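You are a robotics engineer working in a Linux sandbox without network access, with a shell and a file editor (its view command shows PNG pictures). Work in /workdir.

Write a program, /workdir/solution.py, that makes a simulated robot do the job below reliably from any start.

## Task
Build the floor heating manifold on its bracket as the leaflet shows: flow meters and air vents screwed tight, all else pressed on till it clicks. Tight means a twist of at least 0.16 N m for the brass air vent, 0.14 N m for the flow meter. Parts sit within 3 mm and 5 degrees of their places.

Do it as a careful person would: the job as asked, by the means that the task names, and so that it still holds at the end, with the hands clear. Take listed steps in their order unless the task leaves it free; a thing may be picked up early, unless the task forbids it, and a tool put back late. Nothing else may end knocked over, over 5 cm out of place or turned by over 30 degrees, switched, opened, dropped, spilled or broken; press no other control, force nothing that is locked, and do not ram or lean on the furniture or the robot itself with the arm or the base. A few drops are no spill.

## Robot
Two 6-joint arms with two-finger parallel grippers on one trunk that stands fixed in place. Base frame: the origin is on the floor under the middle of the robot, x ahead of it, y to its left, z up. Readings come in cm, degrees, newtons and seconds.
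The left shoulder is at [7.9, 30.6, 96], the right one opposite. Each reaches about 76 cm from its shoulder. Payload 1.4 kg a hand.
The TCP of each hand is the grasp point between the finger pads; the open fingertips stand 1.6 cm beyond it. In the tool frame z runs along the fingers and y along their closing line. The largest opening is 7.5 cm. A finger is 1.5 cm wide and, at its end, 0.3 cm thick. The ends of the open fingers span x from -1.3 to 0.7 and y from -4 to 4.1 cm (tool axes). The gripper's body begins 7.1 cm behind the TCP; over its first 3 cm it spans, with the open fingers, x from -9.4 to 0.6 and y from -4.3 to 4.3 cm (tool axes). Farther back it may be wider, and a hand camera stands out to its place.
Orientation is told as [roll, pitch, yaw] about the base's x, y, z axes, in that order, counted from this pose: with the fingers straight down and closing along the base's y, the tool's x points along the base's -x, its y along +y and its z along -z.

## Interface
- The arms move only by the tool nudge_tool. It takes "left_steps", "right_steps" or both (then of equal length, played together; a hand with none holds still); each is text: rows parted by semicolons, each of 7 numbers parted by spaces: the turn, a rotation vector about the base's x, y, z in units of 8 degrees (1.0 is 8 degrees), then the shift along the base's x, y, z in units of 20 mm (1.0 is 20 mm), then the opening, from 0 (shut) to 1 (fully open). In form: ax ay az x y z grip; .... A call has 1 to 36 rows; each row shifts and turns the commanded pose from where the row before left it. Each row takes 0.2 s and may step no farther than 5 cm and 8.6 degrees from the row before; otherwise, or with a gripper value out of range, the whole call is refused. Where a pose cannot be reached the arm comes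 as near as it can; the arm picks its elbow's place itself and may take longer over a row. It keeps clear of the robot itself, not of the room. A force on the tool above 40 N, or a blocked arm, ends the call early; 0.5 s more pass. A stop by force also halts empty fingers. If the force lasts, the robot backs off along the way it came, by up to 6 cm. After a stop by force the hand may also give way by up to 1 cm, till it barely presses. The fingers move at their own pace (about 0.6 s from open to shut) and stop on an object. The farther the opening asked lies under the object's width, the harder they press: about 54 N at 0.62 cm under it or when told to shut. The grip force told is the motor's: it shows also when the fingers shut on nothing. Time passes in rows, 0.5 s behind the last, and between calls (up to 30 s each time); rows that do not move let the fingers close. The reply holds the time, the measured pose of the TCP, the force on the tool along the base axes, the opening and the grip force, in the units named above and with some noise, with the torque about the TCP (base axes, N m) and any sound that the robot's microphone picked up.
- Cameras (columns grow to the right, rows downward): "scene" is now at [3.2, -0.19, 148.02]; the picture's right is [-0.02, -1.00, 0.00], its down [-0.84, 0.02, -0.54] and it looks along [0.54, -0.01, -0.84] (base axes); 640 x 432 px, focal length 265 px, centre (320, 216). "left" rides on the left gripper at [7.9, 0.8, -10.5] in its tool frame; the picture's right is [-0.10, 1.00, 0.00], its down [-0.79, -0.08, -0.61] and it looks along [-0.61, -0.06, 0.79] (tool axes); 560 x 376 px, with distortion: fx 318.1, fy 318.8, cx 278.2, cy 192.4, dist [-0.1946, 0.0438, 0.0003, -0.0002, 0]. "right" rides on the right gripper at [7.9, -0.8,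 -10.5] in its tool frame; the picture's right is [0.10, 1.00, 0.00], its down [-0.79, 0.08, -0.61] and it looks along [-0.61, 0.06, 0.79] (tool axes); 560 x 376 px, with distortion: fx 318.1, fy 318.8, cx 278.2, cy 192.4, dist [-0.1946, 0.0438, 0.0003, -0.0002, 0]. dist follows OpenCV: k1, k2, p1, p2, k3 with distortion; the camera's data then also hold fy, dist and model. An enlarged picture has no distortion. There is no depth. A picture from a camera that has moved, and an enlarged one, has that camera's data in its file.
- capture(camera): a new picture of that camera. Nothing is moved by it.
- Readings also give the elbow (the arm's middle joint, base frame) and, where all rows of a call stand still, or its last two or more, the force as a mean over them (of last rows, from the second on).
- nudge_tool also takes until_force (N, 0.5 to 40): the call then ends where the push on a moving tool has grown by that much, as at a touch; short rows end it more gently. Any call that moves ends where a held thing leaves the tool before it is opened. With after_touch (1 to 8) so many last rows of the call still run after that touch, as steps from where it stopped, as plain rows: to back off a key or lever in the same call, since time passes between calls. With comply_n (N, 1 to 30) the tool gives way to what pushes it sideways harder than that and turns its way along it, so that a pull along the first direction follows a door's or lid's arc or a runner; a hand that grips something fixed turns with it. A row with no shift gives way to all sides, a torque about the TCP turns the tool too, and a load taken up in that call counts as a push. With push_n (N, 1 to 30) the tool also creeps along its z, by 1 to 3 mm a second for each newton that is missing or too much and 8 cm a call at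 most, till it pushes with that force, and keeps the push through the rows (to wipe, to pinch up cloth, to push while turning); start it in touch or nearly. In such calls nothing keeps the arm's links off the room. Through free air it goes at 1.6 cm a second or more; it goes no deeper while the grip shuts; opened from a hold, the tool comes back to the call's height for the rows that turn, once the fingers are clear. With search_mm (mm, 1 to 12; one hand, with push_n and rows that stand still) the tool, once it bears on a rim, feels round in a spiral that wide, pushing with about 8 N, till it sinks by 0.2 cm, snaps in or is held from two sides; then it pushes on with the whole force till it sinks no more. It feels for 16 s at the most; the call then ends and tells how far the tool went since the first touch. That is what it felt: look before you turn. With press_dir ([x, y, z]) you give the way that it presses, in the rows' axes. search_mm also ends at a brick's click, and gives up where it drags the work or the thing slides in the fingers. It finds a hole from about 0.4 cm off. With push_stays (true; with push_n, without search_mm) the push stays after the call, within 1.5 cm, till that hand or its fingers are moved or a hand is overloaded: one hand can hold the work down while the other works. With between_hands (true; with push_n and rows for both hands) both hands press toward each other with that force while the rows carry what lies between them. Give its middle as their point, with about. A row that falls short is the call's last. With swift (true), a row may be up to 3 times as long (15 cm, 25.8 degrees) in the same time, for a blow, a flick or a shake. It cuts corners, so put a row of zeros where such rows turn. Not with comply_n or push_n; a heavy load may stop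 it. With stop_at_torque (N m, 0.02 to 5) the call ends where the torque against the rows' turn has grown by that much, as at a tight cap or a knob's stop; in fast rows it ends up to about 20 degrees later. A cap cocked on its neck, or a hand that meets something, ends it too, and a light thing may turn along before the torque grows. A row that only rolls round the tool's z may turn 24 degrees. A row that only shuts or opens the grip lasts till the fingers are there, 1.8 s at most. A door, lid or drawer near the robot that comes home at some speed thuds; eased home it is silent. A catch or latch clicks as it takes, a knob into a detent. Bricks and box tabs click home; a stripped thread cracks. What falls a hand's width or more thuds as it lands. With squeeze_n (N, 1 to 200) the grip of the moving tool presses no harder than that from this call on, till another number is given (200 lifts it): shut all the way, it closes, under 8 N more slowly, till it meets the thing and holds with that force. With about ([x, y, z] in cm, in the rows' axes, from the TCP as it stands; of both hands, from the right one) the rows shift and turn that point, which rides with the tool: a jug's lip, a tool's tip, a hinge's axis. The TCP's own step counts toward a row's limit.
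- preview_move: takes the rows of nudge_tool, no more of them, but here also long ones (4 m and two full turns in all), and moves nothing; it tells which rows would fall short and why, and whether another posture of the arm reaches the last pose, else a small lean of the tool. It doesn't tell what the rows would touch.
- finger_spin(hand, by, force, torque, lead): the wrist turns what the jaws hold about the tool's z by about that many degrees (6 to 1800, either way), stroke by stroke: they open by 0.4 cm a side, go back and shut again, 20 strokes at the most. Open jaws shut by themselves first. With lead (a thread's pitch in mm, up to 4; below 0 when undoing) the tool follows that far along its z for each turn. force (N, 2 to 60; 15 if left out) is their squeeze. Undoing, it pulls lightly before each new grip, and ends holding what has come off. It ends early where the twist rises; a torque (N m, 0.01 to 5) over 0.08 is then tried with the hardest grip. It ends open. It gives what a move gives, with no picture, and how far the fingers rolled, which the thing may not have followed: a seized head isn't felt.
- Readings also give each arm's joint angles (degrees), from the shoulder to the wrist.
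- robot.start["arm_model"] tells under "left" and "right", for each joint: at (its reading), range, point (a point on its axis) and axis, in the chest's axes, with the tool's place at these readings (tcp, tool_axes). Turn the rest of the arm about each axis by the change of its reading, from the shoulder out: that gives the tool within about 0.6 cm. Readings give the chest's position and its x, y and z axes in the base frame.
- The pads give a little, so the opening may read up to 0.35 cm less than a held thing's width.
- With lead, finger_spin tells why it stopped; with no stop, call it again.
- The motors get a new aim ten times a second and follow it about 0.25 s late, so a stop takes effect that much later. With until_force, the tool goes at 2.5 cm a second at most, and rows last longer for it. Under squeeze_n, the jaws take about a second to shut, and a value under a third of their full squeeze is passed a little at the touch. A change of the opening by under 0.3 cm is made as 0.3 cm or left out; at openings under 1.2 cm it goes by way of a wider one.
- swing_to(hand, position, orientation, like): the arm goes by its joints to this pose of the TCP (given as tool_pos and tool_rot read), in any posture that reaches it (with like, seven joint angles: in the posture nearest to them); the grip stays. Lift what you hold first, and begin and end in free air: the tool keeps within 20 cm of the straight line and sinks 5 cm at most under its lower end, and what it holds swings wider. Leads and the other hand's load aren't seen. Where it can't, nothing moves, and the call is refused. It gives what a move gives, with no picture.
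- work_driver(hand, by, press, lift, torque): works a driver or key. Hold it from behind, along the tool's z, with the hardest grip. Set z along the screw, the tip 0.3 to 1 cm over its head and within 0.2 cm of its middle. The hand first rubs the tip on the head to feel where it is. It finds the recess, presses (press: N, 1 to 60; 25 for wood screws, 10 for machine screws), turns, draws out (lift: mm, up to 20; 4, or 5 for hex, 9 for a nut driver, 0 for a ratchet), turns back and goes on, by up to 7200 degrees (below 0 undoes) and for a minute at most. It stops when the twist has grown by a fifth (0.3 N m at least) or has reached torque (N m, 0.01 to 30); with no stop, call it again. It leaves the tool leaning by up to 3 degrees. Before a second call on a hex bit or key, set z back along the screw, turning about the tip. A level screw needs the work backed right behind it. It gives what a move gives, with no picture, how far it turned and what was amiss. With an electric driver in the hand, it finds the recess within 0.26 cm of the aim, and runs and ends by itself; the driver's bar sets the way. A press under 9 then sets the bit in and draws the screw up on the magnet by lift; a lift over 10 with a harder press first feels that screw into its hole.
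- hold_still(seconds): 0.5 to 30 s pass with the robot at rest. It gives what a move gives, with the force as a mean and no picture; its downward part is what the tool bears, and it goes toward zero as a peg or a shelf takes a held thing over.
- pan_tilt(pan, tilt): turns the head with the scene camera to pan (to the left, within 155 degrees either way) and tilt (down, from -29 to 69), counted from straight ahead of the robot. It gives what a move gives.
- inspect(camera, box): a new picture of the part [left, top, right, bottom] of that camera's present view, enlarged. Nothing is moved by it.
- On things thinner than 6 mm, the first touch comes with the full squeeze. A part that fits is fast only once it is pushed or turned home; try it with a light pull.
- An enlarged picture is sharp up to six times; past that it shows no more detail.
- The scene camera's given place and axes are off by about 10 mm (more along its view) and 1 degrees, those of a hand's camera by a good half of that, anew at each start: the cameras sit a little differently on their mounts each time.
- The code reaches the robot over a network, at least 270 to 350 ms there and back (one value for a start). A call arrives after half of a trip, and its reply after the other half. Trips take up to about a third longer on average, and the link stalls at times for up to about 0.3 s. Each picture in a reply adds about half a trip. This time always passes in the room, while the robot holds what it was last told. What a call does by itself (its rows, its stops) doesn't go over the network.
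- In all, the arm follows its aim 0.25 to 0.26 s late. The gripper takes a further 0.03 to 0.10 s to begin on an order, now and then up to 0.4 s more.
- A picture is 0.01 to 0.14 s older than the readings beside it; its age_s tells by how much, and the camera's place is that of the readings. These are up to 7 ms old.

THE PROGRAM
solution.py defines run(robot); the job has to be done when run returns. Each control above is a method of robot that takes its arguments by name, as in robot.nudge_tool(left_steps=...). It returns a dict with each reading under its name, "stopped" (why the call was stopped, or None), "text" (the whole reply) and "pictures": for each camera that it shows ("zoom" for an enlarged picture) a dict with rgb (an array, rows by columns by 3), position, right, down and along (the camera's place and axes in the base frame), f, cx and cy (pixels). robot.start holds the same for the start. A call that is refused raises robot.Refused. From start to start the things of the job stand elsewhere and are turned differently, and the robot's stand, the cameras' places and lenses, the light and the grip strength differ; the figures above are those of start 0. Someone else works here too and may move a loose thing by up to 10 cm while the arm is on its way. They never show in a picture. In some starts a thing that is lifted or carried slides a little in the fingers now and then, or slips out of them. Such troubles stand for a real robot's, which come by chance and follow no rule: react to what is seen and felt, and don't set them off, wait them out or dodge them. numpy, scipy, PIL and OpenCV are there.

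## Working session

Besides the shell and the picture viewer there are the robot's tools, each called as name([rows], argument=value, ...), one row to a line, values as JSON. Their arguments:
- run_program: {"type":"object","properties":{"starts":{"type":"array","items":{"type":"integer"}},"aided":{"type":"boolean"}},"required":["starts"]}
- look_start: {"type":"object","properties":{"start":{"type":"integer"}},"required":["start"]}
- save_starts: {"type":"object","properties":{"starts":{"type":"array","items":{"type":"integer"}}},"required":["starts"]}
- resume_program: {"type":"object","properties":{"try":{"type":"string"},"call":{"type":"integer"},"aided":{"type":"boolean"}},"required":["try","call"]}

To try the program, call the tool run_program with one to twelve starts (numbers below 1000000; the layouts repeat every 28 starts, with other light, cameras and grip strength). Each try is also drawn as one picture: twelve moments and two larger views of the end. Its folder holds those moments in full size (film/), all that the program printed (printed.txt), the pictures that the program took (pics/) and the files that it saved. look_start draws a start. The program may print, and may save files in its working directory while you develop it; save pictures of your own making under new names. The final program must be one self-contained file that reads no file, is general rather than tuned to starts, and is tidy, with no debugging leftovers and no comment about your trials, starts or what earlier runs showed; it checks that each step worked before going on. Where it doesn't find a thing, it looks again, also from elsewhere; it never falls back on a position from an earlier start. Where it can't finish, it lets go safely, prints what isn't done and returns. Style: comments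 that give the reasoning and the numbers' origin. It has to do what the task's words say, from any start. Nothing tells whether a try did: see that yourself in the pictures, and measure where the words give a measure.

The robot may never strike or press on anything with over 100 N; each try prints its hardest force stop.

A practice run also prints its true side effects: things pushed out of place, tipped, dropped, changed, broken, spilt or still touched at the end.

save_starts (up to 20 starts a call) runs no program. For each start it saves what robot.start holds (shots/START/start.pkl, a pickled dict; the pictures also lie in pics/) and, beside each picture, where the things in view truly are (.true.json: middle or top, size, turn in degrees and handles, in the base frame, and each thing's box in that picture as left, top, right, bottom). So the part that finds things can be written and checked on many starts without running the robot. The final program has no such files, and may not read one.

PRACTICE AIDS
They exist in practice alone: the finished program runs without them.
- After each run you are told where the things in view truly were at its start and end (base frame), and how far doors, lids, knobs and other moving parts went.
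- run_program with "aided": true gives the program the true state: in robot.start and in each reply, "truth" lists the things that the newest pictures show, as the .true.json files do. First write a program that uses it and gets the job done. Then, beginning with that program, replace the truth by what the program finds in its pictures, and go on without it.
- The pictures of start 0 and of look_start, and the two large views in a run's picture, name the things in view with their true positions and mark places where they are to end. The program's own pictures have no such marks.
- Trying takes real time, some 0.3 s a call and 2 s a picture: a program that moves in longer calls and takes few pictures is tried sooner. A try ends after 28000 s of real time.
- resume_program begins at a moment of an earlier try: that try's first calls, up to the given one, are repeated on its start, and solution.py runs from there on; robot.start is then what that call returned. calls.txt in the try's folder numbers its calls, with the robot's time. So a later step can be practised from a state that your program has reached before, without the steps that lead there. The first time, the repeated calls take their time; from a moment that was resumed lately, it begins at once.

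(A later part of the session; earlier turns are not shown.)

```bash
cd /workdir && cat src/25_models.py src/28_find.py
```

```text
# ---------------------------------------------------------------- the kit and the hands, measured from enlarged pictures

TABLE = 74.0                                    # the table's top
REACH = (25.0, -75.0), (77.0, 75.0)             # the corners of the area on it that the arms can work in
BOARD = 1.2                                     # the thickness of the bracket's board
BLOCK = 2.2                                     # the height of the drilled block with the small parts
RIBS = 2.6                                      # the height of the rest on which the bars are delivered
RAILS = {'blue': (0.0, 0.0, 4.5), 'red': (10.0, 0.0, 8.5)}      # each rail's middle, on the bracket
PORTS = (5.5, 0.0, -5.5)                        # the three circuits along a bar, from the left
POCKET, VENT_PORT = 11.8, -11.8                 # the thermometer's and the vent's places along a bar
BODY = 3.2                                      # a bar's body is this square


def bracket_shape():
    """Origin on the table under the blue rail's middle, x toward the red rail."""
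    shape = Shape()
    shape.box((-4.5, 14.5), (-16, 16), (0, BOARD), 'top')
    shape.slab = 1
    for x in (-3, 13):
        for y in (-14.5, 14.5):
            shape.ring(0.38, BOARD, (x, y))
    for colour, (x, _, z) in RAILS.items():
        shape.box((x - 2, x + 2), (-9.4, 9.4), (z - 0.36, z), 'top bottom')
        for y in PORTS:
            shape.ring(1.04, z, (x, y))
        for ys in ((7.8, 9.4), (-7.8, -9.4)):
            shape.box((x - 1.96, x + 1.96), ys, (BOARD, z - 0.36), 'sides bottom')
            for side in (-1, 1):
                clip = [[(x + side * a, y, z + b) for a, b in ((1.67, 0), (1.67, 1.7), (1.93, 2.2), (2.05, 2.2), (2.05, 0))]
                        for y in ys]
                shape.solid(clip[0] + clip[1])
                shape.paint(colour, (x + side * 1.86 - 0.2, np.mean(ys), z + 1.2), (-1, 0, 0))
                for face in clip:
                    shape.outline(face, closed=False)
                for i in (0, 3, 4):
                    shape.outline([clip[0][i], clip[1][i]], closed=False)
    return shape


def bar_shape(colour):
    """Origin under the body's middle, y toward the big nut."""
    shape, half = Shape(), BODY / 2
    shape.beam(BODY, 0.5, (-13.5, 13.5))
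    for y in (-9.0, -8.2, 8.2, 9.0):
        shape.outline([(-half + 0.5, y, BODY), (half - 0.5, y, BODY)], closed=False)
        for x in (-half, half):
            shape.outline([(x, y, 0.5), (x, y, BODY - 0.5)], closed=False)
    for y, across, roll in product((-8.6, 8.6), (-0.8, 0.8), range(0, 360, 90)):
        shape.paint(colour, rot([0, roll, 0]) @ [across, y, half] + half * UP, rot([0, roll, 0]) @ UP)
    for y in PORTS + (VENT_PORT,):
        shape.paint_round('brass', 1.0, BODY + (1.6 if colour == 'blue' and y in PORTS else 0.9), (0, 1), (0, y))
    shape.paint_round('brass', 0.82, BODY + 1.3, (1, 0), (0, POCKET))
    for y in PORTS:
        shape.paint_round('brass', 0.92, -0.9, (1, 0), (0, y))
    for y, across, roll in product((14.5, 15.0, 15.5), (-0.4, 0.4), range(30, 360, 60)):
        shape.paint('brass', rot([0, roll, 0]) @ [across, y, 1.52] + half * UP, rot([0, roll, 0]) @ UP)
    for y in (VENT_PORT,) + (PORTS if colour == 'red' else ()):
        shape.lathe([(1.28, BODY), (1.28, BODY + 0.82), (1.2, BODY + 0.9)], (0, y))
        shape.ring(0.9, BODY + 0.9, (0, y))
    for y in PORTS if colour == 'blue' else ():
        shape.lathe([(1.65, BODY + 0.25), (1.65, BODY + 0.45), (1.33, BODY + 0.45), (1.33, BODY + 1.45), (1.21, BODY + 1.6)],
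                    (0, y), rings=(3, 4))
    for y in PORTS:
        shape.lathe([(0.75, -1.8), (0.91, -1.63), (0.91, 0)], (0, y), rings=(1,))
    shape.lathe([(0.81, BODY), (0.81, BODY + 2.1)], (0, POCKET))
    shape.ring(0.5, BODY + 2.1, (0, POCKET))
    nut = [[(1.75 * np.sin(a), y, half + 1.75 * np.cos(a)) for a in np.arange(6) * np.pi / 3] for y in (13.9, 16.15)]
    shape.solid(nut[0] + nut[1])
    for face in nut:
        shape.outline(face)
    for edge in zip(*nut):
        shape.outline(edge, closed=False)
    return shape


def turned_shape(profile, rings, colours, marks=(), rounded=()):
    """A small part from (radius, height above its foot) pairs. Of these, rings show as edges; marks are further
    circles on it. colours holds (colour, radius, height, normal) of bands of spots, its main colour first."""
    shape = Shape()
    shape.lathe(profile, rings=rings, rounded=rounded)
    for radius, z in marks:
        shape.ring(radius, z)
    for band in colours:
        shape.paint_round(*band)
    return shape


def dial_shape(colour):
    return turned_shape([(0.3, 0), (0.3, 2.0), (1.85, 2.0), (2.0, 2.17), (2.0, 3.12), (1.85, 3.3)], (0,),
                        [(colour, 2.0, 2.6, SIDE), (colour, 1.2, 2.0, UNDER), ('white', 1.3, 3.3, TOP)],
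                        [(1.68, 3.3)], rounded=(2, 3, 4, 5))


def slab_shape(length, width, bottom, top):
    shape = Shape()
    shape.box((-length / 2, length / 2), (-width / 2, width / 2), (bottom, top))
    shape.slab = 1
    return shape


def block_shape():
    shape = slab_shape(17.5, 18, 0, BLOCK)
    for x, y in product((-3, 3), (-7.5, -3, 0, 3, 7.5)):
        shape.paint('wood', (x, y, BLOCK))
    return shape


def rest_shape():
    """A board with two ribs, across which the bars lie."""
    shape = slab_shape(15, 22, 0, 0.8)
    for ys in ((8.0, 9.6), (-8.0, -9.6)):
        shape.box((-7.5, 7.5), ys, (0.8, RIBS))
    shape.slab = 3
    return shape


SIDE, TOP, UNDER = (1, 0), (0, 1), (0, -1)
SHAPES = {
    'bracket': bracket_shape(),
    'table': slab_shape(200, 200, -50, 0),
    'block': block_shape(),
    'rest': rest_shape(),
    'blue bar': bar_shape('blue'),
    'red bar': bar_shape('red'),
    'flow meter': turned_shape(
        [(0.75, 0), (0.75, 0.8), (1.27, 0.8), (1.27, 2.48), (1.18, 2.6), (0.8, 2.6), (0.8, 6.3), (0.68, 6.4)],
        (0, 2, 3, 4, 5, 7), [('black', 1.27, 1.3, SIDE), ('black', 1.27, 2.1, SIDE), ('black', 1.05, 2.6, TOP),
                             ('grey', 0.8, 4.5, SIDE), ('grey', 0.8, 5.7, SIDE), ('brass', 0.35, 0, UNDER)]),
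    'air vent': turned_shape(
        [(0.75, 0), (0.75, 0.8), (1.2, 0.8), (1.2, 1.8), (1.62, 1.8), (1.62, 4.8), (1.44, 5.0), (0.37, 5.0), (0.37, 5.8)],
        (0, 4, 5, 6, 7, 8), [('brass', 1.62, 2.3, SIDE), ('brass', 1.62, 3.3, SIDE), ('brass', 1.62, 4.3, SIDE),
                             ('brass', 1.4, 1.8, UNDER), ('brass', 1.1, 5.0, TOP)]),
    'collar': turned_shape([(1.6, 0), (1.6, 1.77)], (0, 1),
                           [('red', 1.6, 0.5, SIDE), ('red', 1.22, 1.8, TOP), ('red', 1.45, 0, UNDER)], [(0.83, 1.8), (1.33, 0)]),
    'valve head': turned_shape(
        [(1.95, 0), (1.95, 1.29), (2.0, 1.29), (2.0, 4.78), (1.8, 4.98), (1.04, 4.98), (1.04, 5.4)], (0, 2, 3, 4, 5, 6),
        [('white', 2.0, 2.0, SIDE), ('white', 2.0, 3.2, SIDE), ('white', 2.0, 4.4, SIDE), ('white', 1.5, 5.0, TOP),
         ('blue', 0.6, 5.4, TOP)], [(1.42, 0)]),
    'blue thermometer': dial_shape('blue'),
    'red thermometer': dial_shape('red'),
}


@cache
def finger_shape(width):
    """Both fingers in the tool's frame at this opening, with the edges that the hand's camera sees."""
    shape = Shape()
    for side in (-1, 1):
        def at(points):
            return [(x, side * (width / 2 + y), z) for x, y, z in points]
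        shape.outline(at([(0.58, 0.223, 1.45), (0.58, 0.7, -1.19), (0.607, 2.24, -4.95)]), closed=False)
        shape.outline(at([(0.607, 2.26, -5.25), (0.607, 2.26, -6.2)]), closed=False)
        shape.outline(at([(-0.69, 0, 1.45), (-2.05, 0.03, 0), (-4.11, 0.17, -2.3)]), closed=False)
        shape.outline(at([(0.48, 0.02, 1.6), (0.48, 0.18, 1.6)]), closed=False)
        tip = [(0.5, 0, 1.6), (0.5, 0.2, 1.6), (-0.55, 0, 1.6), (-0.55, 0.2, 1.6)]
        middle = [(0.55, 0, -1.19), (0.55, 0.66, -1.19), (-3.1, 0.1, -1.19), (-3.1, 0.3, -1.19)]
        root = [(0.55, 0, -4.95), (0.55, 2.2, -4.95), (-8.0, 0.3, -4.6), (-8.0, 1.0, -4.6)]
        end = [(x, y, -7.1) for x in (0.55, -9.4) for y in (0, 2.2)]
        for a, b in ((tip, middle), (middle, root), (root, end)):
            shape.solid(at(a + b))
    return shape


def camera_mount(side):
    """The hand camera's pose in the tool's frame, as the robot's description gives it."""
    s = 1 if side == 'left' else -1
    axes = np.array([[-0.10 * s, 0.995, 0], [-0.787, -0.079 * s, -0.612], [-0.609, -0.061 * s, 0.791]]).T
    return pose([7.93, 0.8 * s, -10.5], Rotation.from_matrix(axes).as_matrix())


# ---------------------------------------------------------------- finding things by their colours and edges

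def colour_maps(view, cast):
    """How much each pixel looks like each colour, from 0 to 1. cast is what neutral grey looks like to the camera."""
    def above(value, softness):
        return 1 / (1 + np.exp(np.clip(-value / softness, -30, 30)))

    logs = np.log((view.smooth + 4) / (cast / cast.mean()).astype(np.float32))
    red, green, blue = logs.transpose(2, 0, 1)
    chroma, light = logs.max(2) - logs.min(2), logs.max(2)
    around = cv2.medianBlur(np.clip(40 * light, 0, 255).astype(np.uint8), 91) / np.float32(40)
    bright = light - np.median(light)
    # In these logarithms the table is greener, and wood yellower, than white or grey parts by about 0.1.
    neutral = above(0.3 - chroma, 0.05) * above(blue - green + 0.04, 0.025)
    yellow = above(green - blue - 0.5, 0.08) + above(green - blue - 0.15, 0.04) * above(bright - 0.55, 0.06)    # or glare
    return {'red': above(red - np.maximum(green, blue) - 0.5, 0.08),
            'blue': above(blue - red - 0.6, 0.07) * above(blue - green - 0.25, 0.05),
            'brass': np.minimum(yellow, 1) * above(red - green + 0.08, 0.04) * above(0.5 - red + green, 0.06),
            'green': above(green - red - 0.04, 0.02) * above(green - blue - 0.02, 0.02),
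            'wood': above(red - blue - 0.1, 0.05) * above(0.6 - chroma, 0.08),
            'white': np.maximum(neutral * above(bright + 0.35, 0.1), above(0.3 - chroma, 0.05) * above(bright - 0.5, 0.1)),
            'grey': neutral * above(bright + 0.8, 0.1),
            'black': above(around - light - 0.4, 0.15) * above(0.55 - chroma, 0.08) * above(red - green + 0.1, 0.04)}


def refit(view, camera, shape, T, sigma, covers=()):
    """Fits the shape's edges to the picture from pose T on; gives the new pose and the fit."""
    middle = shape.middle(T)
    fit = Fit([Sight(view, shape, lambda x: inv(camera) @ nudged(T, x, middle), covers)], np.maximum(sigma, 1e-3))
    return nudged(T, fit.x, middle), fit


def attitudes(shape):
    """Rotations for all the ways in which a bar or a turned part may lie, close enough for a fit to start from."""
    if shape.large():
        return [rot([0, 0, yaw]) @ rot([0, roll, 0]) for yaw in range(-30, 151, 4) for roll in range(-135, 136, 45)]
    return [rot([0, 0, yaw]) @ rot([0, lean, 0]) for lean in range(0, 181, 18)
            for yaw in np.linspace(0, 360, max(1, round(20 * np.sin(np.radians(lean)))), endpoint=False)]


def spun(T):
    """A turned part's pose, spun about its axis: x points ahead if it stands upright, and else as far down as can be."""
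    yaw, lean = np.degrees(np.arctan2(T[1, 2], T[0, 2])), lean_of(T)
    return pose(T[:3, 3], rot([0, 0, yaw]) @ rot([0, lean, 0]) @ rot([0, 0, -yaw if lean < 20 else 0]))


def centred(shape, R, point):
    """The pose of a shape turned by R, with its heart at this point."""
    return pose(point, R) @ pose(-shape.heart())


def lattice(xs, ys):
    return np.array([(x, y, 0.0) for x, y in product(xs, ys)])


class Shot:
    """A view with its camera's true pose, and what it shows apart from the things that are known."""

    def __init__(self, view, camera, cast, fingers=()):
        self.view, self.camera, self.to_camera, self.fingers = view, camera, inv(camera), list(fingers)
        self.colours, self.grain = colour_maps(view, cast), view.grain(2.0)
        self.fresh = np.ones((view.height, view.width), np.float32)
        self.explain([])

    def explain(self, things, masked=True):
        """Takes these things as known: they hide what is behind them. If masked, nothing is sought in front of them
        either, but on the slabs."""
        self.covers = [(thing.shape, self.to_camera @ thing.pose, -0.05) for thing in self.fingers + things]
        free = np.ones((self.view.height, self.view.width), np.float32)
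        for shape, in_camera, _ in self.covers if masked else ():
            for corners in (carry(in_camera, corners) for corners in shape.corners[shape.slab:]):
                if corners[:, 2].min() > 2:
                    cv2.fillConvexPoly(free, cv2.convexHull(self.view.project(corners).round().astype(np.int32)), 0)
        self.free = cv2.erode(free, np.ones((5, 5)), borderValue=0)
        return self

    def discount(self, earlier):
        """Nothing new lies where an earlier shot of the same view showed the same, with no thing known there."""
        change = np.abs(np.log((self.view.smooth + 10) / (earlier.view.smooth + 10))).max(2)
        self.fresh = np.maximum(cv2.dilate(np.clip(change / 0.15 - 1, 0, 1), np.ones((5, 5))), 1 - earlier.free)

    def margin(self, point):
        """How many pixels within the picture a point is."""
        pixel = self.view.project(carry(self.to_camera, point))
        return min(*pixel, *([self.view.width, self.view.height] - pixel))

    def bare(self, points):
        """For each point on the table, how much the picture shows the table's own green there."""
        pixels = self.pixels(np.eye(4), points, np.zeros((1, 3)))
        return (self.view.sample(self.colours['green'], pixels) * self.view.sample(self.free, pixels))[0]

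    def colour_at(self, points):
        """The middling colour at those of these points that are in sight, if they are enough."""
        seen = carry(self.to_camera, points)
        pixels = self.view.project(seen)[None]
        keep = (self.view.sample(self.free, pixels)[0] > 0.5) & (seen[:, 2] > 2)
        return np.median(self.view.sample(self.view.smooth, pixels)[0][keep], axis=0) if keep.sum() > 20 else None

    def pixels(self, T, points, shifts):
        seen = carry(self.to_camera @ T, points).astype(np.float32)
        return self.view.project(seen + (shifts @ self.camera[:3, :3]).astype(np.float32)[:, None])

    def mean(self, values, pixels):
        """The mean over those pixels that count; it falls off where these are under half of all."""
        free = self.view.sample(self.free, pixels)
        return (values * free).sum(1) / np.maximum(free.sum(1), 0.5 * free.shape[1])

    def tint(self, shape, T, shifts=np.zeros((1, 3))):
        """How well the picture's colours fit the shape at pose T, for each of these shifts of it."""
        def share(colour, points):
            pixels = self.pixels(T, points, shifts)
            return self.mean(self.view.sample(self.colours[colour], pixels) * self.view.sample(self.fresh, pixels), pixels)

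        eye, score = carry(inv(T), self.camera[:3, 3] - shifts.mean(0)), np.ones(len(shifts))
        for colour, spots in shape.spots.items():
            points, normals = np.array(spots)[:, :3], np.array(spots)[:, 3:]
            facing = np.einsum('ij,ij->i', normals, unit(eye - points)) > 0.3
            facing[facing] = ~shape.hides((points + 0.05 * normals)[facing], eye)
            least = 0.0 if colour == shape.colour() else 0.25       # only the main colour is a must
            score *= least + (1 - least) * share(colour, points[facing]) if facing.any() else 3 * least
        # A small part's main colour must end at its outline, which tells it from larger patches of that colour.
        if not shape.large():
            axes = np.linalg.svd((eye - shape.middle())[None])[2][1:]
            ways = np.array([[np.cos(a), np.sin(a)] for a in np.arange(12) * np.pi / 6]) @ axes
            score *= 1 - share(shape.colour(), shape.hull()[np.argmax(ways @ shape.hull().T, 1)] + 0.6 * ways)
        return np.sqrt(score)

    def outline(self, shape, T, shifts):
        """The same for the picture's edges."""
        amid = self.to_camera @ pose(shifts.mean(0)) @ T
        trace = Trace(self.view, shape, amid, spacing=15 if shape.large() else 7)
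        if not len(trace):
            return np.zeros(len(shifts))
        pixels, (nx, ny) = self.pixels(T, trace.points, shifts), trace.normals(amid).T
        along = np.c_[nx * nx - ny * ny, 2 * nx * ny] * (trace.votes / trace.votes.mean())[:, None]
        return np.maximum(self.mean(np.einsum('ijk,jk->ij', self.view.sample(self.grain, pixels), along), pixels), 0)

    def guesses(self, shape, rests, shifts):
        """The peaks, as (score, pose), of colours and edges over these poses of a shape and these shifts of them."""
        for rest in rests if len(shifts) else ():
            tints = self.tint(shape, rest, shifts)
            some = shifts[tints > 0.3]
            scores = tints[tints > 0.3] * self.outline(shape, rest, some) if len(some) else []
            while max(scores, default=0) > 0.05:
                best = some[np.argmax(scores)]
                yield scores.max(), pose(best) @ rest
                scores[np.linalg.norm(some - best, axis=1) < 2.5] = 0

    def sweep(self, shape, rests):
        """Guesses all over the table, tile by tile, wherever the shape's main colour is near."""
        pitch, tile = (0.5, 40) if shape.large() else (0.3, 15)
        patches = cv2.blur(self.colours[shape.colour()] * self.free * self.fresh, (7, 7)) > 0.5
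        far = cv2.distanceTransform((~patches).astype(np.uint8), cv2.DIST_L2, 3)
        reach = np.linalg.norm(np.array(shape.spots[shape.colour()])[:, :3] - shape.heart(), axis=1).mean() + 0.3
        for x, y in product(*(np.arange(low, high, tile) for low, high in zip(*REACH))):
            shifts = lattice(np.arange(x, x + tile, pitch), np.arange(y, y + tile, pitch))
            hearts = carry(self.to_camera, carry(rests[0], shape.heart()) + shifts)
            pixels = self.view.project(hearts)
            near = self.view.sample(far, pixels[None])[0] * hearts[:, 2] / self.view.focal[0] < reach
            yield from self.guesses(shape, rests, shifts[near & self.view.inside(pixels)])

    def judge(self, shape, T, sigma):
        """Fits a shape from pose T on. Gives how well edges and colours then agree, from 0 to 1, and the pose."""
        T, fit = refit(self.view, self.camera, shape, T, sigma, self.covers)
        return fit.support * self.tint(shape, T)[0], T

    def best(self, shape, guesses, count, sigma, alike=2):
        """Judges so many of the best guesses, with so many directions alike in place; gives (merit, pose), best first."""
        chosen = []
        for _, T in sorted(guesses, key=lambda guess: -guess[0]):
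            close = [P for P in chosen if norm(shape.middle(P) - shape.middle(T)) < 2]
            if len(chosen) < count and len(close) < alike and all(P[:3, 2] @ T[:3, 2] < 0.85 for P in close):
                chosen.append(T)
        return sorted((self.judge(shape, T, sigma) for T in chosen), key=lambda found: -found[0])
```

```bash
cd /workdir && cat src/30_chain.py src/40_arm.py src/45_plan.py
```

```text
# ---------------------------------------------------------------- an arm's joints

def turn_about(axis, a, b):
    """The angle that turns a onto b about the axis."""
    return np.degrees(np.arctan2(axis @ np.cross(a, b), a @ b - (axis @ a) * (axis @ b)))


class Chain:
    """The six joints of one arm as robot.start's arm_model tells them: swivel, three pitches, wrist yaw, roll."""

    def __init__(self, model, chest):
        moving = self.moving = [i for i, axis in enumerate(model['axis']) if norm(axis) > 0.5]
        self.rest = np.array(model['at'])[moving]
        self.limits = np.array(model['range'])[moving]
        self.points = np.array(model['point'])[moving] + chest
        self.axes = unit(np.array(model['axis'])[moving])
        axes = Rotation.from_matrix(np.array(model['tool_axes']).T).as_matrix()
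        self.tool = pose(np.array(model['tcp']) + chest, axes)
        # The axes of the last two joints meet in the wrist's centre.
        self.wrist = self.points[5] + self.axes[5] * (self.axes[5] @ (self.points[4] - self.points[5]))

    def frames(self, q):
        """The tool's pose, and a point on each joint's axis with that axis."""
        R, shift, points, axes = np.eye(3), np.zeros(3), [], []
        for point, axis, angle in zip(self.points, self.axes, q - self.rest):
            points.append(R @ point + shift)
            axes.append(R @ axis)
            R = R @ rot(axis * angle)
            shift = points[-1] - R @ point
        return pose(shift, R) @ self.tool, np.array(points), np.array(axes)

    def forward(self, q):
        return self.frames(q)[0]

    def levers(self, q, point):
        """For each joint, how a point that rides on the tool moves (cm) and turns as the joint turns a radian."""
        _, points, axes = self.frames(q)
        return np.hstack([np.cross(axes, point - points), axes])

    def inverse(self, T):
        """The joint angles for a pose of the tool, with the elbow up, or straight if the pose is too far off."""
        (base, shoulder, elbow, hinge), (swivel, pitch, yaw, roll) = self.points[:4], self.axes[[0, 1, 4, 5]]
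        motion = T @ inv(self.tool)
        q0 = turn_about(swivel, self.wrist - base, carry(motion, self.wrist) - base)
        motion = nudged(motion, np.r_[0, 0, 0, -q0 * swivel], base)
        new_roll = motion[:3, :3] @ roll
        new_yaw = unit(np.cross(pitch, new_roll)) * np.sign(yaw @ np.cross(pitch, roll))
        total = turn_about(pitch, yaw, new_yaw)
        R = rot(total * pitch)
        q4 = turn_about(new_yaw, R @ roll, new_roll)
        q5 = turn_about(new_roll, new_yaw, motion[:3, :3] @ yaw)
        span = carry(motion, self.wrist) + R @ (hinge - self.wrist) - shoulder
        upper, fore = elbow - shoulder, hinge - elbow
        cosine = (span @ span - upper @ upper - fore @ fore) / (2 * norm(upper) * norm(fore))
        q2 = np.degrees(np.arccos(np.clip(cosine, -1, 1))) - turn_about(pitch, upper, fore)
        q1 = turn_about(pitch, upper + rot(q2 * pitch) @ fore, span)
        q = self.rest + [q0, q1, q2, total - q1 - q2, q4, q5]
        middle = self.limits.mean(1)
        return middle + wrap(q - middle)


# ---------------------------------------------------------------- moving an arm, and knowing where it truly is

OPENING = 7.5                                   # the gripper's largest opening
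STRAIGHT = 14                                   # the elbow's reading when the arm is stretched out
DRAG = np.array([0.08, 0.35, 0.15, 0.6, 0.55, 0.55])    # degrees that friction keeps each joint behind its aim
STIFFNESS = np.array([230, 330, 310, 11.8, 10, 10])     # N m per radian with which each joint seeks its aim
DROOP = np.array([0, -0.012, 0, -0.04, 0, 0])   # degrees that the hand's weight bends a joint, per cm of lever
FLEX = np.array([0, 2, 2, 50, 50, 0]) * 1e-4    # the same for a load, per N cm
# What may differ between the read and the true pose, as standard deviations: the joints' zeros, their droop,
# the arm's stand, the hand on its wrist, and a rest that holds only near the posture where it was seen.
ERRORS = np.r_[0.7, 0.7, 0.7, 2.0, 2.0, 2.0, 0, 0.01, 0.01, 0.02, 0.02, 0,
               1.2, 1.2, 0.3, 0.4, 0.4, 1.0, 0.05, 0.05, 0.05, 0.2, 0.2, 0.2, 0.07, 0.07, 0.05, 0.15, 0.15, 0.15]


class Trouble(Exception):
    """A step did not go as meant; the text says what was seen."""


class Arm:
    """One arm with its hand and camera. Poses given to and by it are true ones, as far as its pictures have told."""

    def __init__(self, robot, side):
        self.robot, self.side, self.reply = robot, side, robot.start
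        self.chain = Chain(robot.start['arm_model'][side], np.array(robot.start['chest position']))
        self.aim = self.goal = self.joints()
        self.limits = self.chain.limits + [1, -1]
        self.limits[2, 0] = STRAIGHT + 1
        self.bias, self.way = np.zeros(6), np.zeros(6)
        self.opening, self.squeeze = min(self.width(), OPENING), 200
        self.first_view = View(robot.start['pictures'][side])
        self.told_mount = inv(self.chain.forward(self.aim)) @ self.first_view.read
        self.mount = camera_mount(side)
        self.held, self.hold = None, None      # the thing in the fingers, and its pose in the tool's frame
        self.heard = ''                         # the sounds during its moves, since this was last cleared
        self.load = 0.0                         # the weight that hangs on the fingers (N)
        self.errors, self.cov, self.seen_at = np.zeros(len(ERRORS)), np.diag(ERRORS ** 2), self.aim

    # ---- readings

    def joints(self):
        """The joint angles, which are read to 0.1 degree, refined by the TCP, which is read to 0.1 mm."""
        q = np.array(self.reply[self.side + '_joint angles'])[self.chain.moving]
        at = self.chain.forward(q)[:3, 3]
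        return q + np.degrees(np.linalg.pinv(self.chain.levers(q, at)[:, :3].T)
                              @ (self.reply[self.side + '_tool_pos'] - at))

    def width(self):
        return self.reply[self.side + '_gripper_width']

    def force(self):
        return np.array(self.reply.get(self.side + '_mean force', self.reply[self.side + '_force']))

    def twist(self, point):
        """The torque on the tool (N m) about the upright through this point."""
        lever = (self.here()[:3, 3] - point) / 100
        return self.reply[self.side + '_torque'][2] + np.cross(lever, self.force())[2]

    def listen(self, reply):
        self.heard += ' '.join(line for line in reply['text'].split('\n') if line.startswith('heard'))
        return reply

    def clicked(self):
        return 'snap' in self.heard or 'click' in self.heard

    def here(self):
        return self.pose_at(self.joints())

    # ---- the true pose: a Kalman filter over ERRORS, fed by pictures of things that stand fixed

    def fading(self, q):
        """How much of each error carries over from the last picture's posture to q."""
        return np.r_[np.ones(len(ERRORS) - 6), np.full(6, np.exp(-norm(q - self.seen_at) / 60))]

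    def pose_at(self, q, errors=None):
        zeros, droop, stand, wrist, rest = (self.errors * self.fading(q) if errors is None else errors).reshape(5, 6)
        T, points, axes = self.chain.frames(q)
        levers = np.cross(axes, carry(T, [-3, 0, -13]) - points)[:, 2]      # of the hand's centre of mass
        bend = (DROOP + droop) * levers - self.load * FLEX * np.cross(axes, T[:3, 3] - points)[:, 2]
        T = nudged(self.chain.forward(q + zeros + bend), stand, (55, 0, 80))
        return nudged(T @ nudged(np.eye(4), wrist), rest)

    def joints_for(self, T, rounds=3):
        """The joint readings at which the tool truly is at T, or as near to it as the arm stretches."""
        q = self.chain.inverse(T)
        for _ in range(rounds):
            q = self.chain.inverse(T @ inv(self.pose_at(q)) @ self.chain.forward(q))
        return q

    def outlook(self, q):
        """The errors carried over to q, their covariance, and how the pose depends on them."""
        fading = self.fading(q)
        errors = self.errors * fading
        cov = self.cov * np.outer(fading, fading) + np.diag(ERRORS ** 2 * (1 - fading ** 2))
        T = self.pose_at(q, errors)
        slopes = np.array([gap(self.pose_at(q, errors + step), T) for step in 1e-3 * np.eye(len(errors))]).T / 1e-3
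        return errors, cov, slopes

    def doubt(self, q):
        """The standard deviations of the true pose at q."""
        _, cov, slopes = self.outlook(q)
        return np.sqrt(np.diag(slopes @ cov @ slopes.T))

    def learn(self, q, T, noise):
        """Takes in that the tool was seen at T, with this covariance, when the joints read q."""
        errors, cov, slopes = self.outlook(q)
        gain = cov @ slopes.T @ np.linalg.inv(slopes @ cov @ slopes.T + noise)
        self.errors = errors + gain @ gap(T, self.pose_at(q, errors))
        self.cov, self.seen_at = cov - gain @ slopes @ cov, q

    def look(self, thing=None):
        """A picture of the hand's camera, enlarged round a thing if one is given, and the joint readings at it."""
        if thing:
            seen = carry(inv(self.here() @ self.mount) @ thing.pose, thing.shape.middle())
            box = self.first_view.box_round(seen, 1.5 * (thing.shape.size() + 2))
            picture = self.listen(self.robot.inspect(camera=self.side, box=box))['pictures']['zoom']
        else:
            picture = self.listen(self.robot.capture(camera=self.side))['pictures'][self.side]
        view = View(picture)
        return view, self.chain.inverse(view.read @ inv(self.told_mount))

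    # ---- moving

    def send(self, aims, rest=0, **options):
        """Commands these joint angles, a row each, and then so many rows of rest."""
        rows, T = [], self.chain.forward(self.aim)
        for aim in aims:
            step = gap(self.chain.forward(aim), T)
            parts = int(max(norm(step[:3]) / 4.9, norm(step[3:]) / 8.5)) + 1       # a row's limits
            rows += [np.r_[step[3:] / 8, step[:3] / 2] / parts] * parts
            self.aim, T = aim, self.chain.forward(aim)
        rows = [' '.join('%.5f' % v for v in (*row, self.opening / OPENING)) for row in rows + [np.zeros(6)] * rest]
        for i in range(0, len(rows), 36):
            try:
                self.reply = self.listen(self.robot.nudge_tool(**{self.side + '_steps': ';'.join(rows[i:i + 36])},
                                                               squeeze_n=self.squeeze, **options))
                stopped = self.reply['stopped'] or ('out of reach' in self.reply['text'] and 'fell short of a row')
            except self.robot.Refused as refusal:
                stopped = 'refused: %s' % refusal
            if stopped:
                # After a stop the command is where the tool is.
                self.aim = self.goal = self.joints()
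                self.bias, self.way = np.zeros(6), np.zeros(6)
                raise Trouble('%s arm %s' % (self.side, stopped))
        if self.held and self.width() < 1:      # the thinnest grip is 1.6 cm wide
            raise Trouble('the %s has left the fingers' % self.held.name)

    def follow(self, path, push=(0, 0, 0), rest=2, **options):
        """Leads the joints along path, aiming ahead by their drag, and by what makes the tool push (N) at the end."""
        aims = []
        for q in path:
            self.way = np.clip(self.way + (q - self.goal) / 0.04, -1, 1)
            self.goal = q
            aims.append(np.clip(q + self.bias + DRAG * self.way + self.strain(q, self.load * UP + push), *self.limits.T))
        self.send(aims, rest, **options)

    def strain(self, q, force):
        """How far beyond q the joints must aim for the fingertips to exert this force (N)."""
        levers = self.chain.levers(q, carry(self.chain.forward(q), [0, 0, 1]))[:, :3] / 100
        return np.degrees(levers @ force / STIFFNESS)

    def paced(self, path_at, pace):
        """Rows along a path given from 0 to 1, with at most pace cm or twice that in degrees, easing in and out."""
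        marks = [self.chain.forward(path_at(s)) for s in np.linspace(0, 1, 5)]
        length = sum(max(norm(step[:3]), norm(step[3:]) / 2) for step in map(gap, marks[1:], marks))
        count = int(1.4 * length / pace) + 1
        share = np.arange(1, count + 1) / count
        return [path_at(s) for s in share - 0.4 * np.sin(2 * np.pi * share) / (2 * np.pi)]

    def within_reach(self, T):
        """The joint angles for T. At the end of its reach the hand may nod about its fingertips by a few degrees."""
        for nod in sorted(np.arange(-6, 6.1, 0.5), key=abs):
            q = self.joints_for(T @ nudged(np.eye(4), np.r_[0, 0, 0, 0, nod, 0], [0, 0, 1]))
            if q[2] > STRAIGHT + 4 and np.all(q > self.limits[:, 0]) and np.all(q < self.limits[:, 1]):
                return q
        raise Trouble('%s arm cannot reach %s' % (self.side, T[:3, 3].round(1)))

    def straight(self, goal, pace=2.0, start=None):
        """Joint angles for rows along the straight line to the goal."""
        start = self.pose_at(self.goal) if start is None else start
        step = gap(goal, start)
        return self.paced(lambda s: self.within_reach(nudged(start, s * step)), pace)

    def toward(self, goal, pace=2.0):
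        """The same, but only as far as the arm reaches."""
        start = self.pose_at(self.goal)
        for share in (1, 0.75, 0.5, 0.25):
            with suppress(Trouble):
                return self.straight(nudged(start, share * gap(goal, start)), pace)
        return []

    def swing(self, start, end, pace):
        """Joint angles for rows that turn the wrist's joints evenly, while the others keep the TCP on a straight line."""
        ends = [self.chain.forward(q)[:3, 3] for q in (start, end)]

        def at(share):
            q = start + share * (end - start)
            for _ in range(3):
                tcp = self.chain.forward(q)[:3, 3]
                q[:3] += np.degrees(np.linalg.solve(self.chain.levers(q, tcp)[:3, :3].T, ends[0] + share * (ends[1] - ends[0]) - tcp))
                q[2] = max(q[2], min(start[2], end[2], STRAIGHT + 15))
            return q

        return self.paced(at, pace)

    def move(self, path, rest=2):
        """Follows a path through free air. About half of what the joints then lack is sag, and is aimed off."""
        self.follow(path, rest=rest)
        if rest:
            q = self.joints()
            self.bias, self.goal = self.bias + 0.45 * (self.goal - q), q

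    def hand(self, opening, squeeze=200):
        self.opening, self.squeeze = opening, squeeze
        self.send([], rest=1)


# ---------------------------------------------------------------- choosing how to hold the hand, and ways through the room

TOE = np.array([0.5, 0.0, 1.6])                 # the fingertips' lowest corner when the hand is tilted
PAD = np.array([0.0, 0.0, 1.0])                 # the middle of the pads' ends
ENDWISE = [rot([0, -90, 0]) @ rot([0, 0, way]) for way in (-90, 90)]    # frames with their y along a part's axis

# A way to hold a part: a point of the tool goes so high over its foot and so far past its axis. Then the part's
# width there, and the squeeze in N (200 is the gripper's full force, which push fits need).
Grip = namedtuple('Grip', 'height past width squeeze point frame', defaults=[200, TOE, np.eye(4)])
GRIPS = {
    'blue bar': [Grip(BODY + 0.7, 0.2, 2.66)],  # by the middle boss, above its hexagon: the body is out of reach
    'red bar': [Grip(BODY + 0.15, 0.2, 2.56)],
    'flow meter': [Grip(1.15, 0.3, 2.54, 28), Grip(3.0, 0.5, 1.6, 20), Grip(4.3, 0.5, 1.6, 20)],
    'air vent': [Grip(2.1, 0.5, 3.24, 27), Grip(3.2, 0.4, 3.24, 27)],
    'collar': [Grip(0.3, 0.3, 3.2)],
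    'valve head': [Grip(1.8, 0.6, 4.0), Grip(3.0, 0.5, 4.0)],
    'blue thermometer': [Grip(2.25, 0.15, 4.0)],
    'red thermometer': [Grip(2.25, 0.15, 4.0)],
}


def pinches(*stations, length=None):
    """Gentle grips from any side at these (height, width), and from end to end if the part's length is given."""
    grips = [Grip(height, 0, width, 20, PAD) for height, width in stations]
    return grips + [Grip(0, 0, length, 20, PAD, pose([0, 0, length / 2], R)) for R in ENDWISE if length]


# A bar on its side can be shifted by its body, between the middle port and the next one toward the heavy nut.
BY_BODY = [Grip(0, 0, BODY, 200, np.array([0, 0, 1.3]), pose([0, 2.75, BODY / 2], R)) for R in ENDWISE]
# For a part that has fallen over: the grips to pick it up by, and the leans at which it can be laid down again.
# It rests at 0 or 90 degrees, or on two of its rims; from 100 it drops to 90 without toppling.
FALLEN = {
    'blue bar': (GRIPS['blue bar'] + BY_BODY, (0, -90, 90)),
    'red bar': (GRIPS['red bar'] + BY_BODY, (0, -90, 90)),
    'flow meter': (pinches((1.7, 2.54), (4.2, 1.6), length=6.4), (98,)),
    'air vent': (pinches((2.7, 3.24), (3.9, 3.24), length=5.8), (90, 100)),
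    'collar': (pinches((0.7, 3.2), (1.1, 3.2), length=1.8), (0, 90, 100)),
    'valve head': (pinches((2.2, 4.0), (3.6, 4.0), length=5.4), (0, 90, 100)),
    'blue thermometer': (pinches((2.2, 4.0), (2.8, 4.0)), (48, 90, 100)),
    'red thermometer': (pinches((2.2, 4.0), (2.8, 4.0)), (48, 90, 100)),
}
SPARE = 1.4                                     # the fingers open this much wider than the part
TILTS, AZIMUTHS = np.arange(20, 91, 5), np.arange(-120, 121, 7.5)


class Thing:
    """Something on the table."""

    def __init__(self, name, T, level=False, shape=None):
        self.name, self.pose, self.shape = name, T, shape or SHAPES[name]
        self.level = level                      # it stands upright at a height that is known
        self.aloft = False                      # it has been lifted, and not yet set down or into a hole
        self.caught = False                     # its thread has caught, or it has clicked
        self.fixed = False                      # it is known to stay where it is

    def middle(self):
        return self.shape.middle(self.pose)

    def stands_in(self, seat):
        return norm((self.pose - seat)[:2, 3]) < 1 and -1 < (self.pose - seat)[2, 3] < 6 and lean_of(self.pose) < 25


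def chain_of(*corners, step=0.8):
    """Points along the lines from each corner to the next."""
    corners = np.array(corners, float)
    return np.vstack([np.linspace(a, b, int(norm(b - a) / step) + 2) for a, b in zip(corners, corners[1:])])


def hand_points(arm, width):
    """Points on the hand in the tool's frame: those of the fingers, and those of its body and camera."""
    finger = np.vstack([chain_of((0.58, 0, -7), (0.58, 0, 1.6), (-0.6, 0, 1.6), (-2.05, 0, 0), (-4.1, 0.2, -2.3), step=0.5),
                        chain_of((0.58, 0.22, 1.6), (0.58, 0.7, -1.2), (0.6, 2.25, -5), (0.6, 2.25, -7), step=0.5),
                        chain_of((-4.1, 0.4, -2.3), (-7, 0.6, -4), (-9.4, 0.6, -4.6), (-9.4, 2.2, -7))])
    finger[:, 1] += width / 2
    # The camera is a cube of 2.2 cm on a stalk; it is kept clear both where it is said to be and where it seems to be.
    cube = list(product((-1.2, 0, 1.2), (-1.2, 0, 1.2), (-2.3, -1.1, 0.1)))
    body = [chain_of((x, -4.5, z), (x, 4.5, z), step=1.5) for x in (0.7, -9.4) for z in (-7, -10)]
    body += [chain_of((0, 0, -11), (8, 0, -11))] + [carry(mount, cube) for mount in (arm.mount, camera_mount(arm.side))]
    return np.vstack([finger, finger * [1, -1, 1]]), np.vstack(body)


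def room(points, things, far=3.0):
    """How far these points stay from the things, if that is less than far."""
    least = far
    for thing in things:
        local, (low, high) = carry(inv(thing.pose), points), thing.shape.bounds()
        near = np.all((local > low - least) & (local < high + least), axis=1) if least > 0 else []
        if np.any(near):
            least = min(least, thing.shape.distance(local[near]).min())
    return least


def grip_pose(foot, grip, azimuth, tilt):
    """The tool's pose on a part with this foot; the azimuth counts from the part's x."""
    R, way = attitude(azimuth, tilt), [np.copysign(1, tilt), 1, 1]     # tilted backward, the heel takes the toe's part
    return foot @ grip.frame @ pose(rot([0, 0, azimuth]) @ (np.array([grip.past, 0, grip.height]) * way) - R @ (grip.point * way), R)


def opening_for(width):
    return min(width + SPARE, OPENING)


def ease(arm, T):
    """The least angle by which the joints stay within their useful ranges at this pose."""
    q = arm.joints_for(T, 1)
    limits = arm.chain.limits.copy()
    limits[2, 0] = STRAIGHT + 11
    limits[4] = 10, 170                         # beyond these, the wrist's pitch and roll axes nearly line up
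    return float(np.minimum(q - limits[:, 0], limits[:, 1] - q).min())


def comforts(arm, foot, grip, rise, things, tilts=TILTS, azimuths=AZIMUTHS, looking=True):
    """For each tilt and azimuth, how well the hand can hold a part with this foot, and up to rise above it:
    1 with all the margins wished for, and 0 if not at all."""
    fingers, body = hand_points(arm, opening_for(grip.width))
    sight = chain_of(arm.mount[:3, 3], TOE, step=1.5)[:-2]
    things = [thing for thing in things if room(foot[None, :3, 3], [thing], 22) < 22]
    # The toe is meant to come close to what the part stands on, or to the body of a bar.
    lowered = [Thing(thing.name, thing.pose @ pose(-0.4 * UP) if thing.pose is foot else lifted(thing.pose, -0.4))
               for thing in things]
    table = np.zeros((len(tilts), len(azimuths)))
    for i, j in np.ndindex(table.shape):
        T = grip_pose(foot, grip, azimuths[j], tilts[i])
        least = (carry(T, body)[:, 2].min() - TABLE - 0.3) / 1.5
        if least > 0:
            least = min(least, ease(arm, lifted(T, rise)) / 20)
        if least > 0:
            least = min(least, ease(arm, T) / 20, (room(carry(T, body), things) - 0.3) / 1.5)
        if least > 0:
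            least = min(least, (room(carry(T, fingers), lowered) - 0.2) / 0.4)
        if least > 0 and looking:
            least = min(least, max(0.15, 0.3 + room(carry(T, sight), things)))
        table[i, j] = np.clip(least, 0, 1)
    return table
```

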